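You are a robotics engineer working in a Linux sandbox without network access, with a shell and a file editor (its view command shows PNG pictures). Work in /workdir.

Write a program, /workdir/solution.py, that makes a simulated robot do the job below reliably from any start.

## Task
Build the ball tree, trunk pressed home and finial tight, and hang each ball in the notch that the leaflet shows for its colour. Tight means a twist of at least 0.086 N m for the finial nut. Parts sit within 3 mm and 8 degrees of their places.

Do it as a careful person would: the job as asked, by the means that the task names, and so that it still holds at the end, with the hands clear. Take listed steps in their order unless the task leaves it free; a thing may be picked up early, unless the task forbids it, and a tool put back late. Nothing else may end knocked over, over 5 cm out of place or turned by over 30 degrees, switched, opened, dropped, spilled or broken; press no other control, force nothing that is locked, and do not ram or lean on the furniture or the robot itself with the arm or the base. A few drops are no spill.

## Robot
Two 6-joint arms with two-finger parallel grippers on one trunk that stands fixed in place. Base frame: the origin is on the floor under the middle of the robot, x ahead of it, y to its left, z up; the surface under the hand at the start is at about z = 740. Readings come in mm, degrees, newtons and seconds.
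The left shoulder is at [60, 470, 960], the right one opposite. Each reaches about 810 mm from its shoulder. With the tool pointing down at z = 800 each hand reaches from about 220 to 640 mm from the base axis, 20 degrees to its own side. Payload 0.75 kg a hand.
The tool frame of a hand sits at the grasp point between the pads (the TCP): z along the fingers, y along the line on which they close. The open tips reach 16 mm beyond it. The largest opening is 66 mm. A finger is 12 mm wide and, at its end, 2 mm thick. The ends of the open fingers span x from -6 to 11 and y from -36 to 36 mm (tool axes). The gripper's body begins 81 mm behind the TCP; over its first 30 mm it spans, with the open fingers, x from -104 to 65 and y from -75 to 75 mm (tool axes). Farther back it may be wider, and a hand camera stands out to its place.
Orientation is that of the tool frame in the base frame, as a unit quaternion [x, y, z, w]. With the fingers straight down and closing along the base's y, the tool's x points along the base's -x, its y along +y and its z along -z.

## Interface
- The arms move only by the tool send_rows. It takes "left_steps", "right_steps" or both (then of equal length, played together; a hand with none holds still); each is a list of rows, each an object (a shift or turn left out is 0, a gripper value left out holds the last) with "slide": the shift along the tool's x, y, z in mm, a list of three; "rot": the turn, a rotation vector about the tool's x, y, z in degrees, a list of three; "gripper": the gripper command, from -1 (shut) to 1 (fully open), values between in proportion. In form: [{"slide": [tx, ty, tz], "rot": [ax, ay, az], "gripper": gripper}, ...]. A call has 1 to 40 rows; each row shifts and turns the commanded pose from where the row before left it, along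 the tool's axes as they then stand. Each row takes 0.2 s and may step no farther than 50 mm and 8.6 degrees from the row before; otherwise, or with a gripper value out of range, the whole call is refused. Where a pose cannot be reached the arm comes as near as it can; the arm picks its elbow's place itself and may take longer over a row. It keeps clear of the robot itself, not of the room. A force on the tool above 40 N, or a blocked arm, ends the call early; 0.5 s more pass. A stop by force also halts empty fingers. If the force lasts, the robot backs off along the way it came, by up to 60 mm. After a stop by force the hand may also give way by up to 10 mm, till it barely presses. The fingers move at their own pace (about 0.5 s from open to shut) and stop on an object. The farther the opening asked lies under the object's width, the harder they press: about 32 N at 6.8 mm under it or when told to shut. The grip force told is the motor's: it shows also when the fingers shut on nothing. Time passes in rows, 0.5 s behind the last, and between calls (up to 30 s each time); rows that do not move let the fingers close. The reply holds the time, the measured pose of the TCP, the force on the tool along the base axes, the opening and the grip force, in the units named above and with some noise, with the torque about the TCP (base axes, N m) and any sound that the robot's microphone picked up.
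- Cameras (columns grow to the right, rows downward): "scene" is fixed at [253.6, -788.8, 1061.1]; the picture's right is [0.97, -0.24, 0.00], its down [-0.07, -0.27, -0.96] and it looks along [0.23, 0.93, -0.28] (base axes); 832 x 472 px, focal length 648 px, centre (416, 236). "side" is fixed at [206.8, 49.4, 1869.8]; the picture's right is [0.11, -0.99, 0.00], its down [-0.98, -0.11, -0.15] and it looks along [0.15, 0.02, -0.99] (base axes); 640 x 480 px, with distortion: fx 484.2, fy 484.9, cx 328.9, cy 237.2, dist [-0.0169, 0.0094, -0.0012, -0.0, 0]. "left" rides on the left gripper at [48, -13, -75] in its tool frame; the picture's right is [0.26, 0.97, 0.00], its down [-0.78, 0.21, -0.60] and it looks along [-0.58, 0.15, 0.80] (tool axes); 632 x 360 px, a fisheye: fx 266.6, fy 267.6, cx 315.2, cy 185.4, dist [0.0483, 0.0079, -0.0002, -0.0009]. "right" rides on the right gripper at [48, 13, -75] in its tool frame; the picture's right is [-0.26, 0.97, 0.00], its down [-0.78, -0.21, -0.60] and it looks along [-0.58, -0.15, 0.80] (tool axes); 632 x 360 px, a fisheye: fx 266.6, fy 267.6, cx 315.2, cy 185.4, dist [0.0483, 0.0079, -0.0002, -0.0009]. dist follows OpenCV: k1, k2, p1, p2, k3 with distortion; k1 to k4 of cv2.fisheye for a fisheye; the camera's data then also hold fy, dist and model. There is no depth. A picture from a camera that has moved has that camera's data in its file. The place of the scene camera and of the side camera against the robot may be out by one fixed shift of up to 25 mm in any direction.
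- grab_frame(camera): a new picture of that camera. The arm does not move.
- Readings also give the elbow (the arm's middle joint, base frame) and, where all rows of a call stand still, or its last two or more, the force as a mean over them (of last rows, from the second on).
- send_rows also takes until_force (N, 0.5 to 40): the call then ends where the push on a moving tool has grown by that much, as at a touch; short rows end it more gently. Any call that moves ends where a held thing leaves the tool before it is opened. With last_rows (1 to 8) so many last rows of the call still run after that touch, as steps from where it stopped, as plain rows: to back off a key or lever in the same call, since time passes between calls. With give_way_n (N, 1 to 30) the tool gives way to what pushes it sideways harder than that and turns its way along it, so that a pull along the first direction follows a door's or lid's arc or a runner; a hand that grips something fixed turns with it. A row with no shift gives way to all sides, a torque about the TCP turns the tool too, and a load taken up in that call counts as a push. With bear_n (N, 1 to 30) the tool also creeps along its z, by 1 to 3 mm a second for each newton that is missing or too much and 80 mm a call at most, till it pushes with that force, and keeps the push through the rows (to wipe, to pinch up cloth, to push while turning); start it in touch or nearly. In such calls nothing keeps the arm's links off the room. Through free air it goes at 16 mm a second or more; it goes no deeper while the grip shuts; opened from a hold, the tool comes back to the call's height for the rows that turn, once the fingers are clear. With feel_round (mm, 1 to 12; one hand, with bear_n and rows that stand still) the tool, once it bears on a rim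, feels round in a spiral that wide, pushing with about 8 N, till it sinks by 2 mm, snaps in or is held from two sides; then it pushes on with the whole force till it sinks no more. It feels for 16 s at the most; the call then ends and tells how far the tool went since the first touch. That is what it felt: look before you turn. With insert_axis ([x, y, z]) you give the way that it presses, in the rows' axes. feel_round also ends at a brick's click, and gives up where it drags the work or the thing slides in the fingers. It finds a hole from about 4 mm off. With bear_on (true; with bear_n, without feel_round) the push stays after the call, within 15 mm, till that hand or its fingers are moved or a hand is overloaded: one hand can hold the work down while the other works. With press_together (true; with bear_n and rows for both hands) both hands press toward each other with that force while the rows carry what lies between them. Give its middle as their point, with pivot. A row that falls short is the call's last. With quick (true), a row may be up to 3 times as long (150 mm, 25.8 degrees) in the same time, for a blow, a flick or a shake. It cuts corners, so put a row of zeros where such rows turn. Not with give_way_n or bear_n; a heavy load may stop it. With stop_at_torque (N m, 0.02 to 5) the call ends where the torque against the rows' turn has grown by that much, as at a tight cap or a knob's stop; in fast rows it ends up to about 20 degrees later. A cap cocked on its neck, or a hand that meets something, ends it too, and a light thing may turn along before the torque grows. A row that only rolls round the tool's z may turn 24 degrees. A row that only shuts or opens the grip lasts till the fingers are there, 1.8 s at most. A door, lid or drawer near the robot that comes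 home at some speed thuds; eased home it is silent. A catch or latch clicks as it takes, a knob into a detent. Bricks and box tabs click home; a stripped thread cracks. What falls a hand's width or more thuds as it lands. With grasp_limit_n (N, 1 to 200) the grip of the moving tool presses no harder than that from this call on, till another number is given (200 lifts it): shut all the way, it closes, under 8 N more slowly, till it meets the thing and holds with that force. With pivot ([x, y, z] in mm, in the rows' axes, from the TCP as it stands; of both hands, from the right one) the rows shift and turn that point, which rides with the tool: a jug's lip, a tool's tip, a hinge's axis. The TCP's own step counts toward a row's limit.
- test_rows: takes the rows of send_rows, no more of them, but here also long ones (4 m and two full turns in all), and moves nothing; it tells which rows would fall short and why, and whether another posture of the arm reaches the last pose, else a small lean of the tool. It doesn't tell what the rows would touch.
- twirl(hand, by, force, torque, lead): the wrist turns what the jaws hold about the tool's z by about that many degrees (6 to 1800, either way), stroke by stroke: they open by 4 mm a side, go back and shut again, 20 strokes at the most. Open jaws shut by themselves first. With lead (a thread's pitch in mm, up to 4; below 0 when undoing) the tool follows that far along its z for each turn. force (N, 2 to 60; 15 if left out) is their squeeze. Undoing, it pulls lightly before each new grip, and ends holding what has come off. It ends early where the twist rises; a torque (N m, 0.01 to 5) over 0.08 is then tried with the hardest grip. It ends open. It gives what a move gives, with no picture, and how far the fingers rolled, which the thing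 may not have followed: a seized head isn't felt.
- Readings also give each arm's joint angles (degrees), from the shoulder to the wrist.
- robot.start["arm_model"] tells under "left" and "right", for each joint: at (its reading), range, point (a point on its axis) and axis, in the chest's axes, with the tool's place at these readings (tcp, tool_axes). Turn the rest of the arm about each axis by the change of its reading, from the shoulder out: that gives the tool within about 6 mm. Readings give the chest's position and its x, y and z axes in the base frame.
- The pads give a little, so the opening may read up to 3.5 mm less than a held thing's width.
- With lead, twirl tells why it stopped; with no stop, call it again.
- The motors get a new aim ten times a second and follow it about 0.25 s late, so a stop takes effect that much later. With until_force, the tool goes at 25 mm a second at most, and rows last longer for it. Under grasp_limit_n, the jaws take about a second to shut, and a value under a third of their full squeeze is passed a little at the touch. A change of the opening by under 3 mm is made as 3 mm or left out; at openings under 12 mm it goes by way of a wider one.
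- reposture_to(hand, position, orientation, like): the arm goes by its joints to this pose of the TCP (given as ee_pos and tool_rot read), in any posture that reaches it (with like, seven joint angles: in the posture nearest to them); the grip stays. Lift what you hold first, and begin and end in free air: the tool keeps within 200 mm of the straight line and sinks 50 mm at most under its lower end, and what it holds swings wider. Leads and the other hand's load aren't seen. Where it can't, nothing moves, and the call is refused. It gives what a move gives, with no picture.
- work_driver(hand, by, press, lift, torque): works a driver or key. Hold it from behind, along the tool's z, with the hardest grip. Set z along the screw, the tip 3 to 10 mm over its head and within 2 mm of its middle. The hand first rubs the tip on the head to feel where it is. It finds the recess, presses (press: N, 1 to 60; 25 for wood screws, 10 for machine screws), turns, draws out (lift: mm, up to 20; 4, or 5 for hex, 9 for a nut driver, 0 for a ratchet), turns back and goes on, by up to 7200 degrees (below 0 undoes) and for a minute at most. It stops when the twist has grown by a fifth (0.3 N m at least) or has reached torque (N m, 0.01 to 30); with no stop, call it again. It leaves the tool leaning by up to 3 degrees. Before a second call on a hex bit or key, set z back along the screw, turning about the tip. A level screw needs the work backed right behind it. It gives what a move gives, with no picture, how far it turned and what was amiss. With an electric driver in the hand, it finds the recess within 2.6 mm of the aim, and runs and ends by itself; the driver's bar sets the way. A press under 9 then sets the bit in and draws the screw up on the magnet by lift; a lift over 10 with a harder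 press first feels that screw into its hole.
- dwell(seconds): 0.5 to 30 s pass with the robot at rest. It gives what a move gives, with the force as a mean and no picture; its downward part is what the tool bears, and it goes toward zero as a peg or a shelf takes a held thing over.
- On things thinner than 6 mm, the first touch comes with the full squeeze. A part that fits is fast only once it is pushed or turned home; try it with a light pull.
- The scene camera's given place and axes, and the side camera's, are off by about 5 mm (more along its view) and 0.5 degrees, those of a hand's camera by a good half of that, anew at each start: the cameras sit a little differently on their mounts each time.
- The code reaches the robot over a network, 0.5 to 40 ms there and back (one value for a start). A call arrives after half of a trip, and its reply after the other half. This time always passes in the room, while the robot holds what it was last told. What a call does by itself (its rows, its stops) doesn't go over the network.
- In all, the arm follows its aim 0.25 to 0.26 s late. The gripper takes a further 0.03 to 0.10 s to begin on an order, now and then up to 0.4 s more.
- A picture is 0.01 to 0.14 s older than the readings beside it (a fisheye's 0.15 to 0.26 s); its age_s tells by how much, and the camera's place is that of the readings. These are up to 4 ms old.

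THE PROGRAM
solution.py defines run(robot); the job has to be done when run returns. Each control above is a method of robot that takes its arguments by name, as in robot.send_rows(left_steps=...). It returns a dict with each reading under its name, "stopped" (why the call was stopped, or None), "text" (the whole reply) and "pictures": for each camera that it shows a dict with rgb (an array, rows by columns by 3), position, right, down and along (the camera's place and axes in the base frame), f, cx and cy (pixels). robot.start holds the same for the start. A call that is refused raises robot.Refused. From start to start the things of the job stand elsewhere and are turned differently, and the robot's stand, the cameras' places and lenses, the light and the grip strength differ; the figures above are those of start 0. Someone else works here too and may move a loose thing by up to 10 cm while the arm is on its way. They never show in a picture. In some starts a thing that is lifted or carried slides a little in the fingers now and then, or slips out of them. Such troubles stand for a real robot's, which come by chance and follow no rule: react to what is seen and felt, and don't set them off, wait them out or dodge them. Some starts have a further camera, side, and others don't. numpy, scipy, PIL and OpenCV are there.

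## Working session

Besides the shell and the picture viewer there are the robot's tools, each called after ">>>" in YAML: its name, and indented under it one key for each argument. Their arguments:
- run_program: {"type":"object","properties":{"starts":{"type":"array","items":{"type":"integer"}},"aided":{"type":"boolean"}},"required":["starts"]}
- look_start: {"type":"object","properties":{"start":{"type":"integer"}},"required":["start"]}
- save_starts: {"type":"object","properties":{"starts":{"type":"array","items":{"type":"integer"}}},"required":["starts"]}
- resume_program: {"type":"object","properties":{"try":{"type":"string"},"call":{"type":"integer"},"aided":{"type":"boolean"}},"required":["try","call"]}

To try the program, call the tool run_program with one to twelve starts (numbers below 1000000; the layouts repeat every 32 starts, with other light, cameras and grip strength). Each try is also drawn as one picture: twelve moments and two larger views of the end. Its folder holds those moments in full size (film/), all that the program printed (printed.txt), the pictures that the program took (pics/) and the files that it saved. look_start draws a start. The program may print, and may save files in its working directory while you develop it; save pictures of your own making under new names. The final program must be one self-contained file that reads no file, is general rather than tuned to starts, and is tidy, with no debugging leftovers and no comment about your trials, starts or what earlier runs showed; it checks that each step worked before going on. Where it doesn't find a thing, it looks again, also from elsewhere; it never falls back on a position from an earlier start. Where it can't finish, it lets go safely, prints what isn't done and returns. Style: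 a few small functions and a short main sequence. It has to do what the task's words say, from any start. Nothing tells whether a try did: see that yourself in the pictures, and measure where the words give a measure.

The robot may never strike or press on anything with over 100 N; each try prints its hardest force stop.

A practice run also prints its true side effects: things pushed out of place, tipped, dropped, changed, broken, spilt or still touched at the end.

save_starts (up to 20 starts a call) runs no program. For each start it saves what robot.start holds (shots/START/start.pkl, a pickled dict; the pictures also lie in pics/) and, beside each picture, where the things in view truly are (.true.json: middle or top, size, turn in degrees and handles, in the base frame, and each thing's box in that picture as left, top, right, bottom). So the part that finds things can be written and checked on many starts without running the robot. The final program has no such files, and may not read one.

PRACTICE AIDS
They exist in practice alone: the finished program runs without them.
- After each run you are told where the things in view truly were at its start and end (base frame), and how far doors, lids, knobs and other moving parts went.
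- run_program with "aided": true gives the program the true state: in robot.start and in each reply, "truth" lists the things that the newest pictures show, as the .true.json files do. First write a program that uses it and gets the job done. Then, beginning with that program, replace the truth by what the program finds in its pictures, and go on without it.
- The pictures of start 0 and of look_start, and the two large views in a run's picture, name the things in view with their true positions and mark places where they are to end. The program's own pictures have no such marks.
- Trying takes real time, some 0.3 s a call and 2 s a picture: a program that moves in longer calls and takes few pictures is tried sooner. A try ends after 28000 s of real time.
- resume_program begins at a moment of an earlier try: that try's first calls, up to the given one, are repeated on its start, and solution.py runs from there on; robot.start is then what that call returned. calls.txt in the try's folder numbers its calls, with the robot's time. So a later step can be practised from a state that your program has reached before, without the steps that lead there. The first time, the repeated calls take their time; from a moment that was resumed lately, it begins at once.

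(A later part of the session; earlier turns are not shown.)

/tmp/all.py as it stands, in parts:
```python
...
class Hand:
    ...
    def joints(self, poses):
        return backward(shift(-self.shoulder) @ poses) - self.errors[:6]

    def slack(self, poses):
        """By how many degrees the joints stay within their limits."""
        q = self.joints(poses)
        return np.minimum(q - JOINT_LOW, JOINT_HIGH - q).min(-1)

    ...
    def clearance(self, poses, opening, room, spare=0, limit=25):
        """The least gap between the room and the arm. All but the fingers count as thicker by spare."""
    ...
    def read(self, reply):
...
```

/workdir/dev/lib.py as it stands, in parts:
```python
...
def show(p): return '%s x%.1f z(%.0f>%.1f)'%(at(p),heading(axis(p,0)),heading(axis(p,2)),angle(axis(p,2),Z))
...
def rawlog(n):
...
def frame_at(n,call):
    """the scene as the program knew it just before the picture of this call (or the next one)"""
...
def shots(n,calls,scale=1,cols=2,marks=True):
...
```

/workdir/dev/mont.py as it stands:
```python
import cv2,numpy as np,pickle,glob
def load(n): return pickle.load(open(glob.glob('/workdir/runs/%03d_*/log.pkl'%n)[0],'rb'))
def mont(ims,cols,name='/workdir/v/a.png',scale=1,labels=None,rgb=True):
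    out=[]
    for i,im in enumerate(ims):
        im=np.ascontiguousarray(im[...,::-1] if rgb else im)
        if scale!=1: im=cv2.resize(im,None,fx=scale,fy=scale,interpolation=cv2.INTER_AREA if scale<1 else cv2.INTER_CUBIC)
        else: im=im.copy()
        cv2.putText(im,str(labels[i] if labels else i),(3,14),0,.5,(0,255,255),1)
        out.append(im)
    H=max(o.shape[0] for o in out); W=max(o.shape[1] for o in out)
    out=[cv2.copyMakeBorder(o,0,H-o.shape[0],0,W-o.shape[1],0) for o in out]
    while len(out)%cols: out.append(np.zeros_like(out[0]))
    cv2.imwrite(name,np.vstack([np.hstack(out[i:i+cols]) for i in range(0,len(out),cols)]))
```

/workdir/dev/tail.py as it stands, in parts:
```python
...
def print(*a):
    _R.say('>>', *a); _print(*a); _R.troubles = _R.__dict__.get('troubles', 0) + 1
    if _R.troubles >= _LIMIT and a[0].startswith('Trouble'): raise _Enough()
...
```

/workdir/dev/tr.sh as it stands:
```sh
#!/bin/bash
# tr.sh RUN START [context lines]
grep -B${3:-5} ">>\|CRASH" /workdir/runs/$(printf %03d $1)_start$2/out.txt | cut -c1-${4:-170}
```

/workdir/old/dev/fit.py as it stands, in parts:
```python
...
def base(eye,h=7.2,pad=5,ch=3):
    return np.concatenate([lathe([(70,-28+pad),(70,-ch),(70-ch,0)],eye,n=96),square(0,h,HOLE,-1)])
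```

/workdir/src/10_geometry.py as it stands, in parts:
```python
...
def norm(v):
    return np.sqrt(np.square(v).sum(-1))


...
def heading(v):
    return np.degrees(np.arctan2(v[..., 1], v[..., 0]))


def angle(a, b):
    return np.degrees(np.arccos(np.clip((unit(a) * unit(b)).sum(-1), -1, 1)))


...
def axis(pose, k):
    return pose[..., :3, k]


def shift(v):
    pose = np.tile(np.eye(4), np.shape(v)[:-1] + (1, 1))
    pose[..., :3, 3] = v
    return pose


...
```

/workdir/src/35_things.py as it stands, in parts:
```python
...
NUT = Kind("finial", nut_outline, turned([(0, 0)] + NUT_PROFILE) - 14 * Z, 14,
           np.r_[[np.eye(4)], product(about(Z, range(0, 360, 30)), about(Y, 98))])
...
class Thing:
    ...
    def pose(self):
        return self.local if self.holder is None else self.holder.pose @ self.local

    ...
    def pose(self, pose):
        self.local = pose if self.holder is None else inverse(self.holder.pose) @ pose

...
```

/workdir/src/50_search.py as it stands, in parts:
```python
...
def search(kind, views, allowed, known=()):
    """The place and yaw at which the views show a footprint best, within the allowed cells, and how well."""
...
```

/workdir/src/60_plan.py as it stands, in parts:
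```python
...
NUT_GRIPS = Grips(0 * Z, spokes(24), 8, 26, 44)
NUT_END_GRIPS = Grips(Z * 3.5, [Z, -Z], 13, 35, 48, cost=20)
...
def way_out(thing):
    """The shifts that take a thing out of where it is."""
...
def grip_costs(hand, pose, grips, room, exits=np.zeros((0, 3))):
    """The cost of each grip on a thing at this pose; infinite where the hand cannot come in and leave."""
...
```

```bash
cd /workdir; rm -rf runs/038*/pics; grep -A14 "BRING finial" runs/038_start54/out.txt | cut -c1-200; dev/tr.sh 38 38 4; dev/tr.sh 38 40 5; dev/tr.sh 38 53 4; python dev/hung.py 038; cat dev/dry3.py
```

```text
[557 874s] BRING finial cpu164
[564 904s]    locate finial 0.98 [236.  380.7 756. ] x146 z(-34>98)
[564 904s]   examined finial true+5-3-3 y-32 t98
[564 904s] >> Trouble: the hands cannot get at the finial.
[572 926s]    locate finial 0.99 [236.  380.8 756.1] x149 z(-32>98)
[572 926s]   examined finial true+5-3-3 y-32 t98
[572 926s] >> Trouble: the hands cannot get at the finial.
[580 944s]    locate finial 1.00 [236.  381.1 754.8] x149 z(-31>98)
[580 944s]   examined finial true+5-3-1 y-32 t98
[580 944s] >> Trouble: the hands cannot get at the finial.
[588 964s]    locate finial 1.00 [236.4 380.8 756.3] x150 z(-31>97)
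[588 964s]   examined finial true+5-3-3 y-32 t98
[588 964s] >> Trouble: the hands cannot get at the finial.
[595 981s]    locate finial 0.98 [236.  381.1 755.6] x149 z(-30>98)
[595 981s]   examined finial true+5-3-2 y-32 t98
[1297 2038s]    sight base 0.57/0.5 0.85/0.8 [-0. -0.  0.] 3.8deg 
[1297 2038s]    found base [-4.3  0.3 -0.9] 9.0deg true+4-2+1 y135 t0
[1297 2038s]    entry 0.21 [ 6.3 -2.3  1. ]
[1297 2038s]    share 0.01
[1297 2038s] >> Trouble: the cream ball is not where it was.
--
[1393 2231s]    load 0.82 max0.90/16 [-2.7  1.1  3. ] 4.7deg w42.3 true+5+0+0 y-143 t98
[1393 2231s]   picked true+5+0+0 y-143 t98
[1393 2231s]  PUT cream ball left SPHERE_GRIPS cost21 lean26>30 to table [366.6 694.6 754.7] x-103 z(166>98)
[1395 2243s] STOP stopped in row 6 (left hand): the held thing left the tool; the commanded pose is now the measured one [0.3, 0.9, 2.4] [0.8, -0.3, -0.5]
[1395 2243s] >> Trouble: the left hand was stopped.
--
[1550 2553s]   picked true+0+0+0 y133 t2
[1550 2553s]  PUT yellow ball left RING_GRIPS cost7 lean2>0 to arm [394.4 476.4 905.2] x132 z(27>1)
[1552 2569s] STOP stopped in row 23 (left hand): the held thing left the tool; the commanded pose is now the measured one [-0.5, 0.7, -0.2] [0.1, 0.2, 1.3]
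[1552 2569s] SOUND thud
[1552 2569s] >> Trouble: the left hand was stopped.
--
[1636 2742s]   examined yellow ball true+6-2+1 y105 t72
[1636 2742s]  PICK yellow ball left RING_GRIPS cost57 lean17>39 to arm [393.2 476.  904.5] x132 z(-47>21)
[1640 2756s]    sight yellow ball 0.89/1.0 0.89/1.0 [-0.7 -0.3 -1.4] 1.4deg 
[1649 2768s]    creep [ 4.3  2.3 11.4] n8 [-6.3 -1.9  4. ] STUCK
[1649 2768s] >> Trouble: the fingers do not get round the yellow ball.
--
[1829 3077s]    found base [-0.2 -0.2  0.1] 0.2deg true+4-2-0 y135 t0
[1829 3077s]    entry 0.59 [-0.7  0.1  0.9]
[1829 3077s]    share 0.84
[1829 3077s]   examined yellow ball true+5-2+0 y131 t4
[1829 3077s] >> The tree is built and all balls hang.
[211 376s]    sight base 0.66/0.9 0.91/0.8 [ 0. -0. -0.] 0.0deg 
[211 376s]    found base [-0.6  0.8 -0.7] 0.8deg true+1-2+1 y-149 t0
[211 376s]   examined base true+1-2+1 y-149 t0
[211 376s] BRING arm cpu79
[217 391s]    locate arm 0.00 [452.8 393.7 746.9] x7 z(0>0)
[217 391s] >> Trouble: the arm is not where it was.
--
[1092 1744s]    share 0.70
[1092 1744s]   examined blue ball true-2-3+4 y70 t0
[1092 1744s]  PICK blue ball left RING_GRIPS cost99 lean41>28 to arm [485.8 356.3 905.5] x144 z(-35>21)
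[1096 1758s]    sight blue ball 0.80/1.0 0.79/1.0 [0.5 0.6 0.2] 1.5deg 
[1103 1766s]    creep [ 0.2  0.4 -0.3] n6 [-9.5  8.5  1.8] 
[1104 1770s] >> Trouble: the fingers missed the blue ball.
--
[1451 2317s]    sight base 0.61/0.7 0.60/0.8 [-0. -0. -0.] 0.1deg 
[1451 2317s]    found base [ 0.3  0.2 -0.2] 0.1deg true+2-4-1 y-129 t0
[1451 2317s]    entry 0.59 [1.3 0.3 1. ]
[1451 2317s]    share 0.78
[1451 2317s]   examined yellow ball true+2-3-1 y140 t0
[1457 2332s] >> The tree is built and all balls hang.
[484 754s]  PUT base left HALF_TREE_GRIPS cost53 lean30>32 to table [495. 265. 768.] x30 z(0>0)
[487 761s]    load 0.55 max0.86/2 [-2.2  0.2  2.7] 1.2deg w8.8 true-5-2-1 y121 t2
[495 768s]    creep [1.  0.5 0.4] n3 [ 6.3 -0.9 -9. ] 
[502 774s]    creep [ 1.2 -2.   6.8] n7 [ -7.4   2.  -11.6] STUCK
[504 777s] >> Trouble: the left hand fell short.
--
[1664 2577s]    found base [ 1.  -0.4  0.3] 0.5deg true-4-0-1 y121 t0
[1664 2577s]    entry 0.61 [0.2 0.7 0.5]
[1664 2577s]    share 0.74
[1664 2577s]   examined yellow ball true-4-0-1 y118 t2
[1670 2595s] >> The tree is built and all balls hang.
38 -2,-2,+0 y+2(+5) t4(2) | -1,-1,+0 y-3(-4) t3(2) | -0,+2,+0 y+0(+0) t3(1) | -2,-1,+0 y-1(+0) t4(3) | +0,+0,+0 y+0(+2) t1(0) | -1,+1,+0 y+0(+0) t2(2) | -0,-2,+0 y-1(-1) t5(5) | -1,-0,+0 y+0(+0) t2(1)
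39 +0,-1,+0 y+0(+0) t3(2) | -1,-0,+0 y-1(-3) t1(0) | -0,+1,+0 y-1(+0) t3(3) | +0,-1,+0 y-1(-3) t1(1) | -2,-0,+0 y+0(+4) t2(1) | +1,-1,+0 y+0(+0) t0(0) | -0,+0,+0 y+0(+1) t0(0) | -2,+1,+0 y+0(+3) t0(0)
40 -2,+2,+0 y+0(-2) t5(4) | -1,+0,+0 y-1(-2) t2(1) | -1,+1,+0 y+0(+0) t0(0) | +1,+2,+0 y+1(+3) t0(0) | +0,+1,+0 y-1(+0) t3(2) | +1,+2,+0 y-1(+2) t3(3) | -1,+0,+0 y-1(-3) t2(0) | -1,+0,+0 y+0(-1) t1(2)
43 -0,-3,+0 y-1(+0) t5(5) | -1,+0,+0 y+2(+2) t1(0) | -0,-1,+0 y-1(-1) t4(3) | +1,+2,+0 y-2(-1) t4(4) | -1,+2,+0 y+1(+1) t4(2) | +0,+1,+0 y+0(+3) t1(0) | -0,-3,+0 y-1(-1) t5(4) | -1,+0,+0 y-1(-2) t0(0)
50 +1,+2,+0 y+0(+3) t5(3) | -1,+2,+0 y-2(-2) t2(2) | -0,+1,+0 y+1(+0) t3(2) | +0,-0,+0 y+1(-2) t1(0) | -2,-1,+0 y+3(+2) t4(5) | +0,+1,+0 y+0(+0) t2(2) | -0,-1,+0 y-2(-3) t2(2) | -0,-0,+0 y+1(+1) t2(2)
52 -1,+0,+0 y+1(+3) t1(0) | +0,+1,+0 y+1(+0) t5(4) | -1,-1,+0 y+0(+1) t3(4) | -1,+2,+0 y+2(+0) t4(4) | -1,-0,+0 y+0(+1) t2(1) | -1,-1,+0 y+0(+1) t3(1) | -0,-1,+0 y+0(+0) t1(0) | +0,+1,+0 y+0(+0) t4(5)
53 +1,-3,+0 y-2(-3) t4(4) | +0,+1,+0 y+0(+0) t4(3) | -1,-1,+0 y-1(-1) t0(0) | -1,+1,+0 y-1(-1) t2(2) | +0,+1,+0 y-1(+0) t2(2) | -0,+0,+0 y+2(+0) t0(1) | -1,-2,+0 y+0(-1) t5(4) | +0,+2,+0 y+0(+0) t6(5)
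54 
"""kinematic dry run: the whole job with an ideal robot and no perception"""
import sys; sys.path.insert(0,'/workdir/dev')
from dry import *
import dry,lib
G=vars(lib); LOG=[]; PL=[]
PIC=START['pictures']['left']
def track(h,path,opening=None):
    s=np.minimum(path-JOINT_LOW,JOINT_HIGH-path).min()
    if s<-3.1: LOG.append('LIMIT%.0f'%s)
    h.q=path[-1].copy(); h.width=h.width if opening is None else opening
def nudge(h,goal,point=0*Z): h.q=h.joints(shift(goal-placed(h.pose,point))@h.pose)
def grip(h,opening,force=200): h.width=opening or h.want
def hlook(h):
    v=View(PIC,h); v.hidden=np.zeros((360,632),np.float32); return v
Hand.track,Hand.nudge,Hand.grip,Hand.look=track,nudge,grip,hlook; Hand.ease=lambda h,b:None
_take=take
def take2(sc,t,h,g,grip): h.want=g.width; _take(sc,t,h,g,grip)
def refit2(sc,views,t,radius=0):
    if t.seat and t.kind in BALL_KINDS: t.pose=t.seat[0].site(t.seat[1])
    elif t.kind in BALL_KINDS and t.tilt<30: t.pose=t.kind.posed(t.middle,about(Z,heading(axis(t.pose,0))))
    t.rest=t.pose; return True
def press(sc):
    h=take_in_place(sc,sc.base,PRESS_GRIPS); h.release(36); back_off(h); return True
def tight(sc,nut):
    h=take_in_place(sc,nut,NUT_TOP_GRIPS); h.release(44); back_off(h); return True
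_pick=pick
def pick2(sc,t,p):
    k='' if p.places.keeps and p.places.holder is not sc.block else 'H' if p.places.holder else 'T'
    a,b=lean(t.pose@p.grip),lean(p.places.site(p.site)@p.turn@p.grip)
    if t.kind is BASE: k+='q%d'%min(p.hand.joints(t.pose@p.grip)[2],p.hand.joints(p.places.site(p.site)@p.turn@p.grip)[2])
    if p.places.holder and p.places.holder.kind is ARM and p.places.costs[0,np.argmin(norm((p.places.turns-p.turn).reshape(-1,16)))]>12: k+='~%d/%d'%((heading(axis(p.turn,0))+90)%180-90,abs(np.degrees(np.arcsin(p.turn[1,2]))))
    if k or max(a,b)>61 or V: LOG.append('%s%s%d>%d%s'%(t.kind.name[:2],p.hand.side[0].upper(),a,b,k))
    _pick(sc,t,p)
_judge=Hand.judge; N=[0]
def judge(h,*a): N[0]+=1; w=_judge(h,*a); N.append(w); return w
Hand.judge=judge; _travel=Hand.travel
def travel(h,*a,**k):
    N[:]=[0]; _travel(h,*a,**k); b=min(N[1:],key=lambda w:w.worst+.1*w.total)
    if b.worst>3 or N[0]>60: LOG.append('way%.0f/%d'%(b.worst,N[0]))
Hand.travel=travel
def aim2(sc,t,p):
    if len(peeks(sc,p.hand,entry_pose(p,t),lead_points(p)[1:2]))<3: LOG.append('peek')
G.update(take=take2,refit_load=lambda v,h:None,sight=lambda v,t:True,find_again=lambda *a:True,refit=refit2,press_home=press,tighten=tight,pick=pick2,aim=aim2,
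         colour_share=lambda *a:1,print=lambda s:LOG.append('<%s>'%s[9:]),look_again=lambda sc:setattr(sc,'stale',False))
V='V' in sys.argv
for s in eval(sys.argv[1]):
    sc=fake(s,int(os.environ.get('SEED',0))); sc.trunk.seat=socket(sc.block),0; sc.stale=sc.troubled=False; LOG.clear(); t0=time.time()
    for h in sc.hands: h.park(sc.room()); h.force=0*Z
    try: fetch_far_balls(sc); LOG.append("|"); hang_balls(sc,*build_tree(sc)); stand_down(sc)
    except Trouble as e: LOG.append('FAILED %s'%e); PL.append(plot(sc,None))
    print(s,' '.join(LOG),'%.0fs'%(time.time()-t0),flush=True)
if PL: mont(PL[:6],2,scale=.6,rgb=False)
```

```bash
cd /workdir; cat > dev/x2.py <<'E'
import sys; sys.path.insert(0,'/workdir/dev')
from lib import *
sc,v=frame_at((38,54),595)
nut=[t for t in sc.things if t.kind is NUT][0]; h=sc.hands[0]
print(show(nut.pose), h.errors, show(sc.base.pose))
room=sc.room(aim=nut)
for g in (NUT_GRIPS,NUT_END_GRIPS):
    c=grip_costs(h,nut.pose,g,room,way_out(nut)); print('finite',np.isfinite(c).sum(), np.sort(c)[:5])
    tools=nut.pose@g.poses; ok=(angle(axis(tools,2),-Z)<72)&(abs(axis(tools,1)[:,2])<.3)
    for t in tools[ok]:
        backs=t@shift(np.outer([0,15,30,45],-Z))
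        if abs(axis(t,1)[2])<.14: print('lean %2.0f>%4.0f x%4.0f'%(angle(axis(t,2),-Z),heading(axis(t,2)),heading(axis(t,0))),'q',h.joints(t).round(),'slack',h.slack(backs).round(),'clear',h.clearance(backs,g.opening,room,3,12).round())
shots(38,[(54,564),(54,595)])
E
python dev/x2.py
```

```text
[236.4 380.8 756.3] x150.2 z(-31>97.5) [ 0.4  0.2  1.1 -0.2 -0.7 -0.9  0.3  3.8  7.6 -1.8  1.4 -0.4  0.3 -0.1 -0.2] [416.5 370.9 768.5] x45.7 z(10>0.8)
finite 0 [inf inf inf inf inf]
lean 68> -31 x 149 q [  24.   88.  165. -123.  114. -119.] slack [-18. -17. -12. -11.] clear [-53. -53. -53. -53.]
lean 60> -31 x 149 q [  -2.   80.  170. -150.  124. -146.] slack [-10. -14. -13.  -6.] clear [-53. -53. -53. -53.]
lean 53> -31 x 149 q [ -14.   67.  173. -165.  113. -163.] slack [-5. -5. -8. -9.] clear [-53. -52. -52. -52.]
lean 45> -31 x 149 q [ -20.   50.  174. -171.   91. -171.] slack [-11.  -9. -10. -13.] clear [-52. -52. -52. -47.]
lean 38> -31 x 149 q [ -23.   32.  174. -174.   65. -175.] slack [-14. -13. -12. -11.] clear [-52. -52. -41. -40.]
lean 30> -31 x 149 q [ -25.   19.  171. -175.   42. -177.] slack [-15. -14. -12.  -7.] clear [-52. -41. -40. -34.]
lean 23> -31 x 149 q [ -26.   12.  167. -174.   23.  180.] slack [-14. -12.  -7.   0.] clear [-44. -31. -31. -29.]
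lean 15> -31 x 149 q [ -27.    9.  162. -170.    8.  175.] slack [-10.  -1.   1.   6.] clear [-30. -29. -29. -29.]
lean  8> -32 x 149 q [-28.   9. 157.  -6.   6.  11.] slack [ 2.  7. 12. 13.] clear [-29. -29. -29. -29.]
lean  0> -98 x 149 q [-28.  10. 151.  -0.  17.   5.] slack [13. 18. 19. 19.] clear [-24. -24. -24. -24.]
lean  7> 150 x 149 q [-28.  13. 146.   1.  28.   3.] slack [24. 25. 25. 26.] clear [-17. -20. -13. -10.]
lean 15> 150 x 149 q [-29.  17. 140.   1.  37.   3.] slack [30. 30. 31. 32.] clear [ -6. -21. -24. -17.]
lean 22> 149 x 149 q [-29.  21. 135.   1.  46.   2.] slack [35. 36. 37. 39.] clear [  5. -10. -24. -24.]
lean 30> 149 x 149 q [-29.  26. 129.   1.  54.   2.] slack [41. 42. 44. 45.] clear [  7.  -7. -20. -26.]
lean 37> 149 x 149 q [-29.  31. 124.   1.  62.   2.] slack [39. 41. 42. 43.] clear [-12. -14. -11. -20.]
lean 45> 149 x 149 q [-29.  36. 119.   1.  70.   2.] slack [34. 35. 36. 37.] clear [-27. -36. -33. -26.]
lean 52> 149 x 149 q [-30.  41. 114.   2.  77.   2.] slack [29. 30. 30. 31.] clear [-34. -44. -36. -24.]
lean 60> 149 x 149 q [-30.  46. 109.   2.  85.   2.] slack [24. 24. 24. 24.] clear [-47. -39. -32. -24.]
lean 67> 149 x 149 q [-30.  51. 104.   2.  92.   2.] slack [19. 19. 19. 18.] clear [-67. -61. -56. -50.]
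lean 67> 149 x -31 q [ -30.   50.  105.    2.   92. -178.] slack [-8. -8. -8. -8.] clear [-20. -14. -15. -26.]
lean 60> 149 x -31 q [ -30.   45.  109.    2.   85. -178.] slack [-8. -8. -8. -8.] clear [-22. -26. -22. -20.]
lean 52> 149 x -31 q [ -30.   40.  114.    2.   77. -178.] slack [-8. -8. -8. -8.] clear [-35. -44. -39. -26.]
lean 45> 149 x -31 q [ -29.   35.  120.    1.   70. -178.] slack [-8. -8. -8. -8.] clear [-24. -33. -30. -19.]
lean 37> 149 x -31 q [ -29.   30.  125.    1.   62. -178.] slack [-8. -8. -8. -8.] clear [ -7. -10.  -8.  -0.]
lean 30> 149 x -31 q [ -29.   25.  130.    1.   54. -178.] slack [-8. -8. -8. -8.] clear [-11.   3.  12.  12.]
lean 22> 149 x -31 q [ -29.   21.  136.    1.   46. -178.] slack [-8. -8. -8. -8.] clear [-24. -10.   5.  12.]
lean 15> 150 x -31 q [ -29.   16.  141.    1.   37. -177.] slack [-7. -7. -7. -7.] clear [-33. -23.  -8.   7.]
lean  7> 150 x -31 q [ -28.   13.  147.    1.   27. -177.] slack [-7. -7. -7. -7.] clear [-33. -32. -17.  -2.]
lean  0> -98 x -31 q [ -28.   10.  152.   -0.   17. -175.] slack [-5. -5. -6. -6.] clear [-33. -33. -27. -17.]
lean  8> -32 x -31 q [ -27.    9.  158.   -7.    6. -168.] slack [ 2. -2. -3. -3.] clear [-35. -35. -33. -28.]
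lean 15> -31 x -31 q [ -27.    9.  163. -171.    9.   -4.] slack [-11.  -0.   0.   4.] clear [-35. -35. -38. -33.]
lean 23> -31 x -31 q [ -26.   12.  167. -174.   24.    1.] slack [-14. -12.  -8.  -1.] clear [-46. -40. -40. -37.]
lean 30> -31 x -31 q [ -24.   20.  171. -175.   44.    3.] slack [-15. -14. -12.  -8.] clear [-52. -43. -40. -40.]
lean 38> -31 x -31 q [ -22.   34.  174. -174.   68.    6.] slack [-14. -13. -11. -11.] clear [-52. -52. -44. -40.]
lean 45> -31 x -31 q [ -19.   52.  174. -171.   93.   10.] slack [-11.  -9. -10. -13.] clear [-52. -52. -52. -50.]
lean 53> -31 x -31 q [ -13.   69.  173. -164.  114.   19.] slack [-4. -5. -8. -9.] clear [-53. -52. -52. -52.]
lean 60> -31 x -31 q [   0.   81.  169. -147.  124.   37.] slack [-11. -15. -13.  -5.] clear [-53. -53. -53. -53.]
lean 68> -31 x -31 q [  30.   89.  165. -121.  109.   64.] slack [-19. -17. -12. -12.] clear [-68. -62. -56. -53.]
finite 0 [inf inf inf inf inf]
lean  8> 150 x  59 q [-29.  12. 145.   1.  29.  93.] slack [25. 25. 26. 27.] clear [-30. -29. -20. -14.]
lean 10> 104 x  58 q [-36.  13. 145.  14.  30.  74.] slack [25. 25. 26. 27.] clear [-33. -33. -33. -24.]
lean 17>  85 x  57 q [-43.  15. 145.  25.  33.  58.] slack [25. 26. 27. 27.] clear [-33. -33. -33. -33.]
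lean 24>  77 x  56 q [-49.  17. 144.  33.  37.  45.] slack [26. 27. 28. 29.] clear [-33. -33. -33. -33.]
lean 31>  72 x  55 q [-54.  21. 142.  38.  43.  35.] slack [28. 29. 30. 31.] clear [-33. -33. -35. -35.]
lean 38>  69 x  53 q [-59.  25. 140.  41.  48.  28.] slack [30. 31. 32. 33.] clear [-36. -39. -38. -37.]
lean 45>  67 x  52 q [-64.  30. 137.  43.  54.  23.] slack [33. 34. 35. 36.] clear [-48. -50. -52. -48.]
lean 53>  65 x  50 q [-67.  35. 134.  44.  60.  19.] slack [35. 37. 38. 40.] clear [-52. -52. -52. -52.]
lean 60>  63 x  46 q [-70.  40. 131.  44.  66.  15.] slack [30. 31. 32. 33.] clear [-53. -53. -52. -52.]
lean 68>  62 x  42 q [-73.  46. 128.  44.  72.  13.] slack [24. 25. 26. 27.] clear [-66. -61. -55. -53.]
lean 68>-124 x  77 q [ 13.  45. 125. -41.  74. 167.] slack [3. 4. 5. 7.] clear [-17. -11. -18. -24.]
lean 60>-125 x  72 q [ 11.  40. 129. -40.  68. 165.] slack [5. 7. 8. 9.] clear [ -4.   3.  -7. -20.]
lean 53>-127 x  69 q [  8.  35. 132. -40.  63. 162.] slack [ 8. 10. 11. 12.] clear [ -3.   4.  -5. -20.]
lean 46>-128 x  67 q [  5.  30. 135. -39.  57. 158.] slack [12. 14. 15. 16.] clear [-19. -19. -22. -17.]
lean 38>-130 x  65 q [  1.  25. 138. -37.  51. 153.] slack [17. 19. 20. 22.] clear [-39. -35. -45. -39.]
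lean 31>-134 x  63 q [ -4.  21. 140. -34.  45. 147.] slack [23. 25. 27. 28.] clear [-29. -23. -31. -29.]
lean 24>-138 x  62 q [-10.  17. 142. -30.  39. 138.] slack [28. 28. 29. 30.] clear [-4. -3. -6. -4.]
lean 17>-147 x  61 q [-16.  15. 144. -23.  34. 126.] slack [26. 27. 28. 28.] clear [-8. -3.  0.  4.]
lean 11>-165 x  60 q [-22.  13. 145. -13.  31. 111.] slack [25. 26. 26. 27.] clear [-20. -15.  -8.  -5.]
lean  8> 150 x-121 q [-28.  12. 145.   1.  29. -86.] slack [25. 25. 26. 27.] clear [-18. -16. -23. -27.]
lean 11>-165 x-120 q [-21.  13. 145. -12.  31. -68.] slack [25. 26. 26. 27.] clear [-11.  -9. -11. -24.]
lean 17>-147 x-119 q [-15.  15. 144. -23.  34. -53.] slack [26. 27. 28. 29.] clear [ -5.  -2.  -6. -17.]
lean 24>-138 x-118 q [ -9.  18. 142. -30.  39. -41.] slack [28. 29. 30. 31.] clear [ -8.  -6. -10. -13.]
lean 31>-134 x-117 q [ -3.  22. 140. -34.  45. -33.] slack [30. 31. 32. 33.] clear [-32. -27. -34. -32.]
lean 38>-130 x-115 q [  1.  26. 137. -37.  50. -26.] slack [33. 34. 35. 36.] clear [-35. -34. -44. -35.]
lean 46>-128 x-113 q [  5.  31. 135. -38.  56. -21.] slack [35. 37. 38. 39.] clear [-17. -15. -18. -14.]
lean 53>-127 x-111 q [  8.  36. 131. -39.  62. -18.] slack [34. 36. 37. 39.] clear [-25. -16.  -7. -10.]
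lean 60>-125 x-108 q [ 11.  41. 128. -40.  68. -15.] slack [29. 30. 31. 32.] clear [-46. -39. -32. -24.]
lean 68>-124 x-103 q [ 13.  46. 125. -41.  74. -13.] slack [24. 25. 25. 26.] clear [-67. -62. -56. -50.]
lean 68>  62 x-138 q [ -72.   45.  129.   45.   72. -167.] slack [3. 5. 6. 7.] clear [-53. -53. -53. -53.]
lean 60>  63 x-134 q [ -70.   39.  132.   45.   66. -164.] slack [ 6.  7.  9. 10.] clear [-53. -52. -52. -52.]
lean 53>  65 x-130 q [ -67.   34.  135.   44.   60. -161.] slack [ 9. 11. 12. 14.] clear [-52. -52. -52. -52.]
lean 45>  67 x-128 q [ -63.   29.  138.   43.   54. -157.] slack [13. 15. 17. 19.] clear [-45. -48. -52. -45.]
lean 38>  69 x-127 q [ -59.   24.  140.   42.   49. -151.] slack [19. 21. 23. 24.] clear [-34. -37. -35. -26.]
lean 31>  72 x-125 q [ -54.   20.  142.   39.   43. -144.] slack [26. 28. 29. 31.] clear [-25. -25. -25. -25.]
lean 24>  77 x-124 q [ -48.   17.  144.   34.   37. -135.] slack [26. 27. 28. 29.] clear [-25. -25. -25. -25.]
lean 17>  85 x-123 q [ -42.   14.  145.   26.   33. -122.] slack [25. 26. 26. 27.] clear [-25. -25. -25. -25.]
lean 10> 104 x-122 q [ -35.   13.  145.   14.   30. -105.] slack [25. 25. 26. 27.] clear [-25. -24. -23. -22.]
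```

View /workdir/v/a.png

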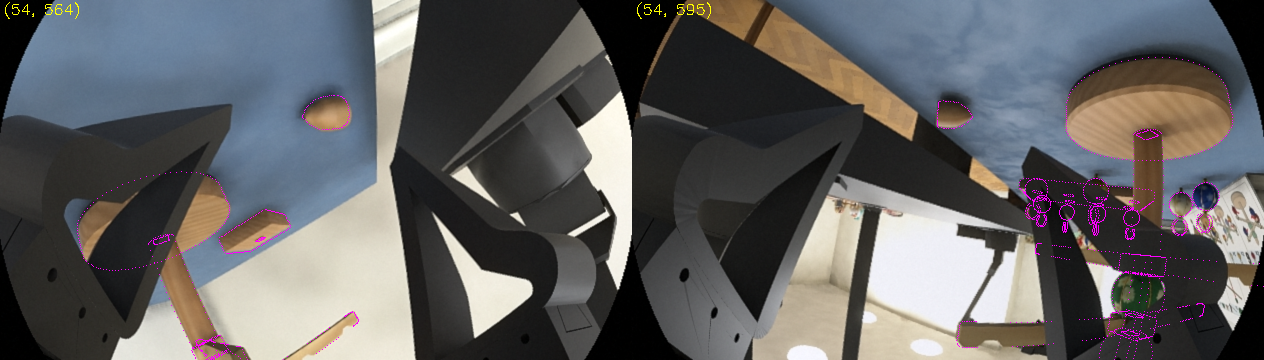

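```bash
cd /workdir; awk -F'[][ ]' '$2>=1235 && $2<=1300' runs/038_start38/out.txt | cut -c1-170; python - <<'E'
import sys; sys.path.insert(0,'/workdir/dev')
from lib import *
L=rawlog((38,38)); i=0; fr=[]
for n,k,r in L[1:]:
    if n=='note': continue
    i+=1
    if 1250<=i<=1298:
        if n=='grab_frame': fr.append(i)
        elif n=='send_rows': print(i,len(k['left_steps']),np.round(r['left_ee_pos']),np.round(r['left_contact_force']),r['left_grip_width'],r.get('heard') or '')
print(fr)
shots(38,[(38,c) for c in fr[-4:]]+[(40,1096),(40,1110)])
E
```

```text
[1238 1927s]    locate base 0.59 [478.2 383.9 767.8] x7 z(-137>1)
[1238 1927s]    sight base 0.60/0.6 0.63/0.6 [ 0. -0.  0.] 0.1deg 
[1238 1927s]    found base [-0.2 -0.7  0.4] 0.2deg true+5-2+1 y139 t0
[1238 1927s]    entry 0.63 [-0.5  0.3  0.6]
[1238 1927s]    share 0.61
[1238 1927s]   examined cream ball true+6-4+2 y-133 t2
[1238 1927s] BRING cream ball cpu312
[1245 1951s]    locate cream ball 0.70 [ 401.8 -212.8  809.8] x94 z(30>1)
[1245 1951s]    share 0.67
[1245 1951s]   examined cream ball true-1-2-1 y93 t0
[1245 1951s]  PICK cream ball left RING_GRIPS cost144 lean64>44 to arm [396.4 294.  858.5] x-132 z(48>21)
[1249 1967s]    sight cream ball 0.90/0.9 0.85/0.9 [ 2.3 -2.9 -0.8] 0.4deg 
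[1255 1974s]    creep [0.8 0.7 0.4] n5 [-3.5  3.3  5.7] 
[1261 1981s]    load 0.72 max0.76/16 [-0.5  0.1 -0.7] 1.6deg w30.0 true-2-0+0 y92 t2
[1261 1981s]   picked true-2-0+0 y92 t2
[1261 1981s]  PUT cream ball left RING_GRIPS cost49 lean63>42 to arm [396.4 294.  858.5] x-132 z(48>21)
[1266 2001s]    load 0.75 max0.75/2 [ 1.6  0.2 -1.4] 0.7deg w27.6 true+2-1+1 y-142 t18
[1269 2003s]    load 0.68 max0.87/2 [-0.   0.1  0. ] 0.3deg w27.6 true+2-2+1 y-142 t18
[1272 2006s]    load 0.75 max0.97/2 [-0.2  0.1  0.4] 0.5deg w27.6 true+3-2+1 y-143 t19
[1272 2006s]    sight arm 0.60/0.5 0.86/0.2 [0.9 0.7 0.8] 7.8deg 
[1272 2006s]    aimed 0.35/15 [ 15.3 -10.7   0.2] yaw7.8 dy +4 +9 +1
[1280 2017s]    creep [0.3 0.3 0.8] n6 [ 4.3 -7.5 -2. ] 
[1283 2019s]    creep [-0.  -0.3 -0.1] n3 [ 6.8 -8.2 -1.5] 
[1287 2023s]    creep [ 0.2  1.1 -0.3] n4 [-4.2  3.9  2.4] 
[1297 2038s]    locate base 0.58 [474.8 385.4 767.7] x58 z(54>1)
[1297 2038s]    sight base 0.57/0.5 0.85/0.8 [-0. -0.  0.] 3.8deg 
[1297 2038s]    found base [-4.3  0.3 -0.9] 9.0deg true+4-2+1 y135 t0
[1297 2038s]    entry 0.21 [ 6.3 -2.3  1. ]
[1297 2038s]    share 0.01
[1297 2038s] >> Trouble: the cream ball is not where it was.
[1298 2049s] LOOK AGAIN
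1250 2 [ 399. -163.  832.] [-2.  6.  5.] 66.0 
1251 4 [ 402. -171.  829.] [-3.  6.  5.] 66.0 
1252 3 [ 404. -179.  826.] [-2.  5.  5.] 66.0 
1253 3 [ 406. -187.  824.] [-1.  3.  5.] 66.0 
1254 3 [ 408. -196.  821.] [-2.  3.  5.] 66.0 
1255 3 [ 410. -205.  819.] [-4.  3.  6.] 66.0 
1256 1 [ 410. -206.  819.] [-3.  4.  4.] 66.0 
1257 3 [ 409. -208.  820.] [-0.  0.  2.] 30.0 
1258 5 [ 408. -208.  850.] [ 4. -4. -6.] 30.0 
1259 2 [ 407. -209.  853.] [ 7. -7. -6.] 30.0 
1262 40 [ 373.  108. 1189.] [ 2. -4. -0.] 27.9 
1263 40 [365. 263. 868.] [-0.  1. -4.] 27.6 
1264 2 [365. 263. 867.] [-3.  5.  1.] 27.6 
1267 3 [372. 254. 861.] [-4.  5.  2.] 27.6 
1270 4 [353. 279. 879.] [ 4. -6. -2.] 27.6 
1273 4 [385. 249. 868.] [-4.  5.  0.] 27.6 
1274 1 [385. 250. 867.] [-4.  4.  1.] 27.3 
1275 3 [389. 254. 867.] [ 3. -3. -1.] 27.0 
1276 2 [391. 257. 867.] [ 4. -6. -2.] 27.0 
1277 2 [393. 259. 866.] [ 3. -7. -2.] 27.0 
1278 2 [395. 260. 867.] [ 5. -8. -2.] 27.0 
1279 2 [399. 267. 868.] [ 5. -8. -2.] 27.0 
1280 2 [401. 272. 868.] [ 4. -8. -2.] 27.0 
1281 2 [405. 277. 867.] [ 6. -8. -2.] 27.0 
1282 2 [408. 282. 867.] [ 6. -7. -2.] 27.0 
1283 1 [409. 282. 867.] [ 7. -8. -2.] 27.0 
1284 2 [409. 283. 864.] [ 6. -6. -1.] 27.0 
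1285 3 [409. 284. 863.] [ 2. -2.  3.] 27.0 
1286 1 [409. 284. 860.] [ 2. -2.  3.] 27.0 
1287 2 [409. 284. 858.] [-4.  4.  2.] 27.0 
1288 1 [409. 284. 857.] [-4.  4.  0.] 27.0 
1289 3 [409. 284. 858.] [-5.  4.  0.] 32.1 
1290 3 [409. 283. 857.] [-2.  0.  2.] 45.9 
1291 6 [406. 253. 891.] [-1.  1. -2.] 46.2 
1292 11 [408. 234. 912.] [ 5. -4. -1.] 66.0 
1295 21 [444. 269. 916.] [-5.  2.  0.] 66.0 
1298 3 [446. 270. 916.] [-3.  1. -0.] 66.0 
[1261, 1266, 1269, 1272, 1294, 1297]
```

View /workdir/v/a.png

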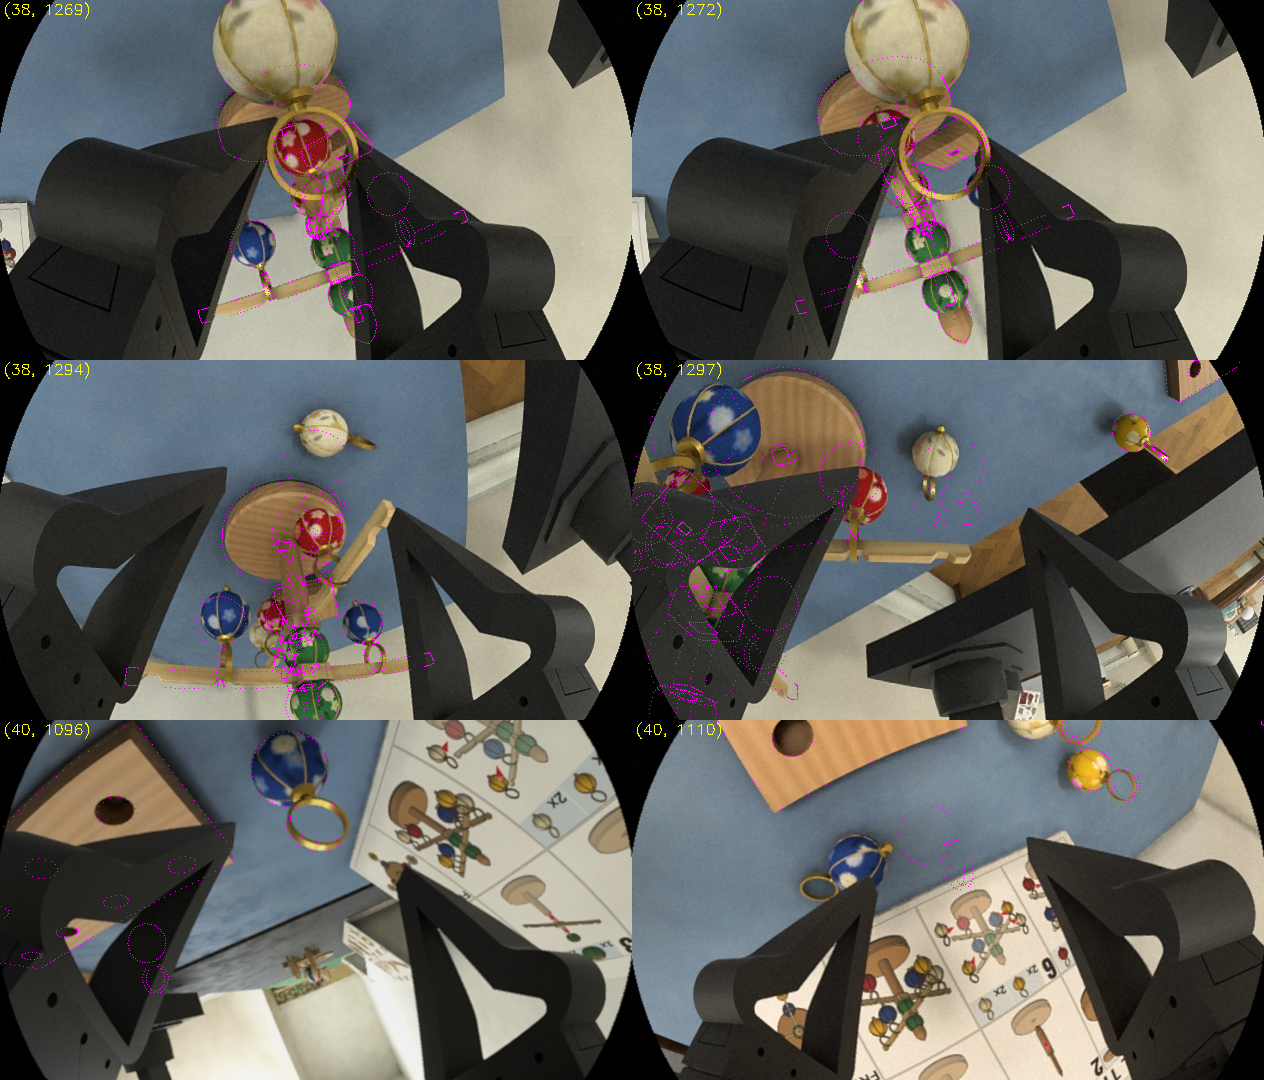

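```bash
cd /workdir; python - <<'E'
import glob,re,numpy as np
rows=[]
for f in sorted(glob.glob('runs/03[578]_*/out.txt')):
    L=open(f).read().split('\n'); put=''
    for i,l in enumerate(L):
        if ' PUT ' in l: put=l
        if 'aimed' in l and 'to arm' in put:
            m=re.search(r'aimed ([\d.]+)/(\d+) \[(.*?)\] yaw(\S+) dy (\S+) (\S+) (\S+)',l)
            z=float(re.search(r'to arm \[(.*?)\]',put).group(1).split()[2]); k=6 if z<885 else 7
            try: dy=float(m.group(k))
            except: continue
            d=np.array(m.group(3).split(),float)
            rows.append((f[5:17],l.split(']')[0],float(m.group(1)),int(m.group(2)),np.linalg.norm(d[:2]),d[2],float(m.group(4)),dy,k,L[i-1][14:90]))
A=np.array([r[2:9] for r in rows]); print(len(A)); print('pct',np.percentile(abs(A),[5,50,90,99],axis=0).round(2))
for r in rows:
    if abs(r[6])>2.2 or r[4]>7 or r[2]<.4 or abs(r[7])>2: print(*['%.2f'%x if isinstance(x,float) else x for x in r])
E
```

```text
189
pct [[2.1000e-01 1.5400e+01 2.2000e-01 1.0000e-01 0.0000e+00 0.0000e+00
  6.0000e+00]
 [8.0000e-01 7.0000e+01 9.2000e-01 6.0000e-01 2.0000e-01 0.0000e+00
  6.0000e+00]
 [9.3000e-01 9.6000e+01 1.9800e+00 1.7000e+00 6.0000e-01 1.0000e+00
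  7.0000e+00]
 [9.6000e-01 1.0924e+02 1.4720e+01 2.7200e+00 5.8800e+00 7.2400e+00
  7.0000e+00]]
035_start12/ [1171 1771s 0.27 39 1.08 1.80 0.10 -1.00 7   sight arm 0.48/0.6 0.64/0.3 [ 0.9 -0.6  0.7] 0.4deg 
035_start12/ [1233 1857s 0.18 16 2.80 -0.10 -0.10 -1.00 7   sight arm 0.54/0.5 0.78/0.4 [-2.7  0.4 -1.3] 0.5deg 
035_start17/ [1006 1533s 0.12 9 1.24 -1.00 0.20 0.00 6   sight arm 0.66/0.2 0.93/0.4 [-0.9 -0.5 -1.7] 0.4deg 
035_start17/ [1073 1638s 0.32 46 0.50 1.10 0.40 -0.00 7   sight arm 0.54/0.6 0.70/0.3 [ 0.5 -0.1  0.6] 0.3deg 
035_start17/ [1138 1736s 0.28 26 0.81 0.10 0.10 0.00 7   sight arm 0.57/0.5 0.80/0.4 [-0.9 -0.7 -0.5] 0.3deg 
035_start3/o [1323 1867s 0.30 40 2.39 0.60 0.90 -0.00 7   sight arm 0.57/0.6 0.80/0.4 [ 0.3 -0.8  0.3] 0.9deg 
035_start3/o [1422 2025s 0.21 21 1.08 -0.90 -0.10 -0.00 7   sight arm 0.49/0.5 0.84/0.4 [-0.8 -0.3 -1.3] 0.2deg 
035_start3/o [1547 2234s 0.38 12 2.75 -1.60 0.90 -0.00 6   sight arm 0.66/0.4 0.95/0.2 [-0.8 -1.  -2.9] 1.1deg 
035_start4/o [1324 1931s 0.09 3 14.36 -0.10 5.70 6.00 6   sight arm 0.62/0.6 0.91/0.3 [ 0.2 -1.3  0.1] 5.7deg 
035_start4/o [1345 1951s 0.08 3 0.81 -0.50 0.40 7.00 6   sight arm 0.54/0.6 0.93/0.2 [0.1 0.7 0. ] 0.5deg 
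035_start4/o [1366 1970s 0.06 2 5.82 0.70 2.50 9.00 6   sight arm 0.55/0.6 0.89/0.2 [0.1 0.4 0. ] 2.5deg 
035_start4/o [1387 1991s 0.05 2 17.37 -1.00 -7.20 2.00 6   sight arm 0.55/0.6 0.91/0.2 [-0.2  0.4 -0.1] 7.2deg 
037_start0/o [1294 2008s 0.38 55 1.00 1.50 0.30 -0.00 7   sight arm 0.61/0.6 0.79/0.4 [ 0.  -0.7  1.2] 0.3deg 
037_start10/ [1157 1746s 0.30 43 1.61 0.40 0.60 -0.00 7   sight arm 0.58/0.6 0.72/0.4 [ 1.  -0.3 -0. ] 0.7deg 
037_start16/ [1376 2141s 0.24 31 2.14 1.00 0.40 -1.00 7   sight arm 0.58/0.6 0.74/0.4 [ 0.2 -1.3 -0.1] 0.8deg 
037_start16/ [1492 2322s 0.23 30 0.51 0.70 -0.20 -1.00 7   sight arm 0.53/0.5 0.81/0.4 [ 0.4  1.  -0.5] 0.6deg 
037_start24/ [943 1427s 0.29 33 0.86 -0.10 0.00 -0.00 6  sight arm 0.56/0.5 0.70/0.5 [0.4 0.1 0.1] 0.3deg 
037_start24/ [1426 2278s 0.29 41 1.30 -0.30 -0.10 -0.00 7   sight arm 0.53/0.6 0.76/0.4 [-0.7  0.4 -0.5] 0.3deg 
037_start25/ [1199 1847s 0.20 29 1.27 -0.40 -0.20 -0.00 7   sight arm 0.58/0.5 0.83/0.5 [-0.6  1.2 -0.7] 0.3deg 
037_start26/ [1198 1808s 0.24 27 0.14 -1.20 0.10 0.00 7   sight arm 0.53/0.5 0.80/0.4 [-0.1  0.1 -1.2] 0.1deg 
038_start38/ [1085 1689s 0.39 56 0.64 0.00 -0.10 0.00 7   sight arm 0.60/0.6 0.76/0.3 [ 0.9 -0.3 -0.1] 0.3deg 
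038_start38/ [1147 1792s 0.22 30 0.61 -0.70 0.10 0.00 7   sight arm 0.57/0.5 0.84/0.5 [-0.2  0.4 -0.8] 0.1deg 
038_start38/ [1272 2006s 0.35 15 18.67 0.20 7.80 9.00 6   sight arm 0.60/0.5 0.86/0.2 [0.9 0.7 0.8] 7.8deg 
038_start40/ [1051 1678s 0.39 55 1.34 1.60 0.50 0.00 7   sight arm 0.57/0.6 0.71/0.3 [ 1.4 -1.4  1.1] 0.5deg 
038_start43/ [988 1532s 0.30 40 2.33 1.70 -0.30 0.00 7  sight arm 0.60/0.6 0.76/0.4 [1.1 0.9 1.3] 0.4deg 
038_start50/ [1404 2193s 0.14 7 11.22 0.50 -4.90 -6.00 6   sight arm 0.60/0.6 0.94/0.2 [ 0.  -0.3  0.7] 4.9deg 
038_start53/ [1080 1645s 0.22 5 3.55 1.60 -0.30 -1.00 6   sight arm 0.57/0.4 0.72/0.1 [ 3.6 -1.9 -0.1] 1.0deg 
038_start53/ [1135 1729s 0.03 1 5.13 -0.10 -2.30 -3.00 6   sight arm 0.64/0.6 0.76/0.2 [-0.2 -0.4  0.2] 2.3deg 
038_start53/ [1190 1805s 0.34 27 1.14 -0.20 -0.50 -1.00 6   sight arm 0.63/0.6 0.79/0.2 [0.2 0.2 0. ] 0.5deg 
```

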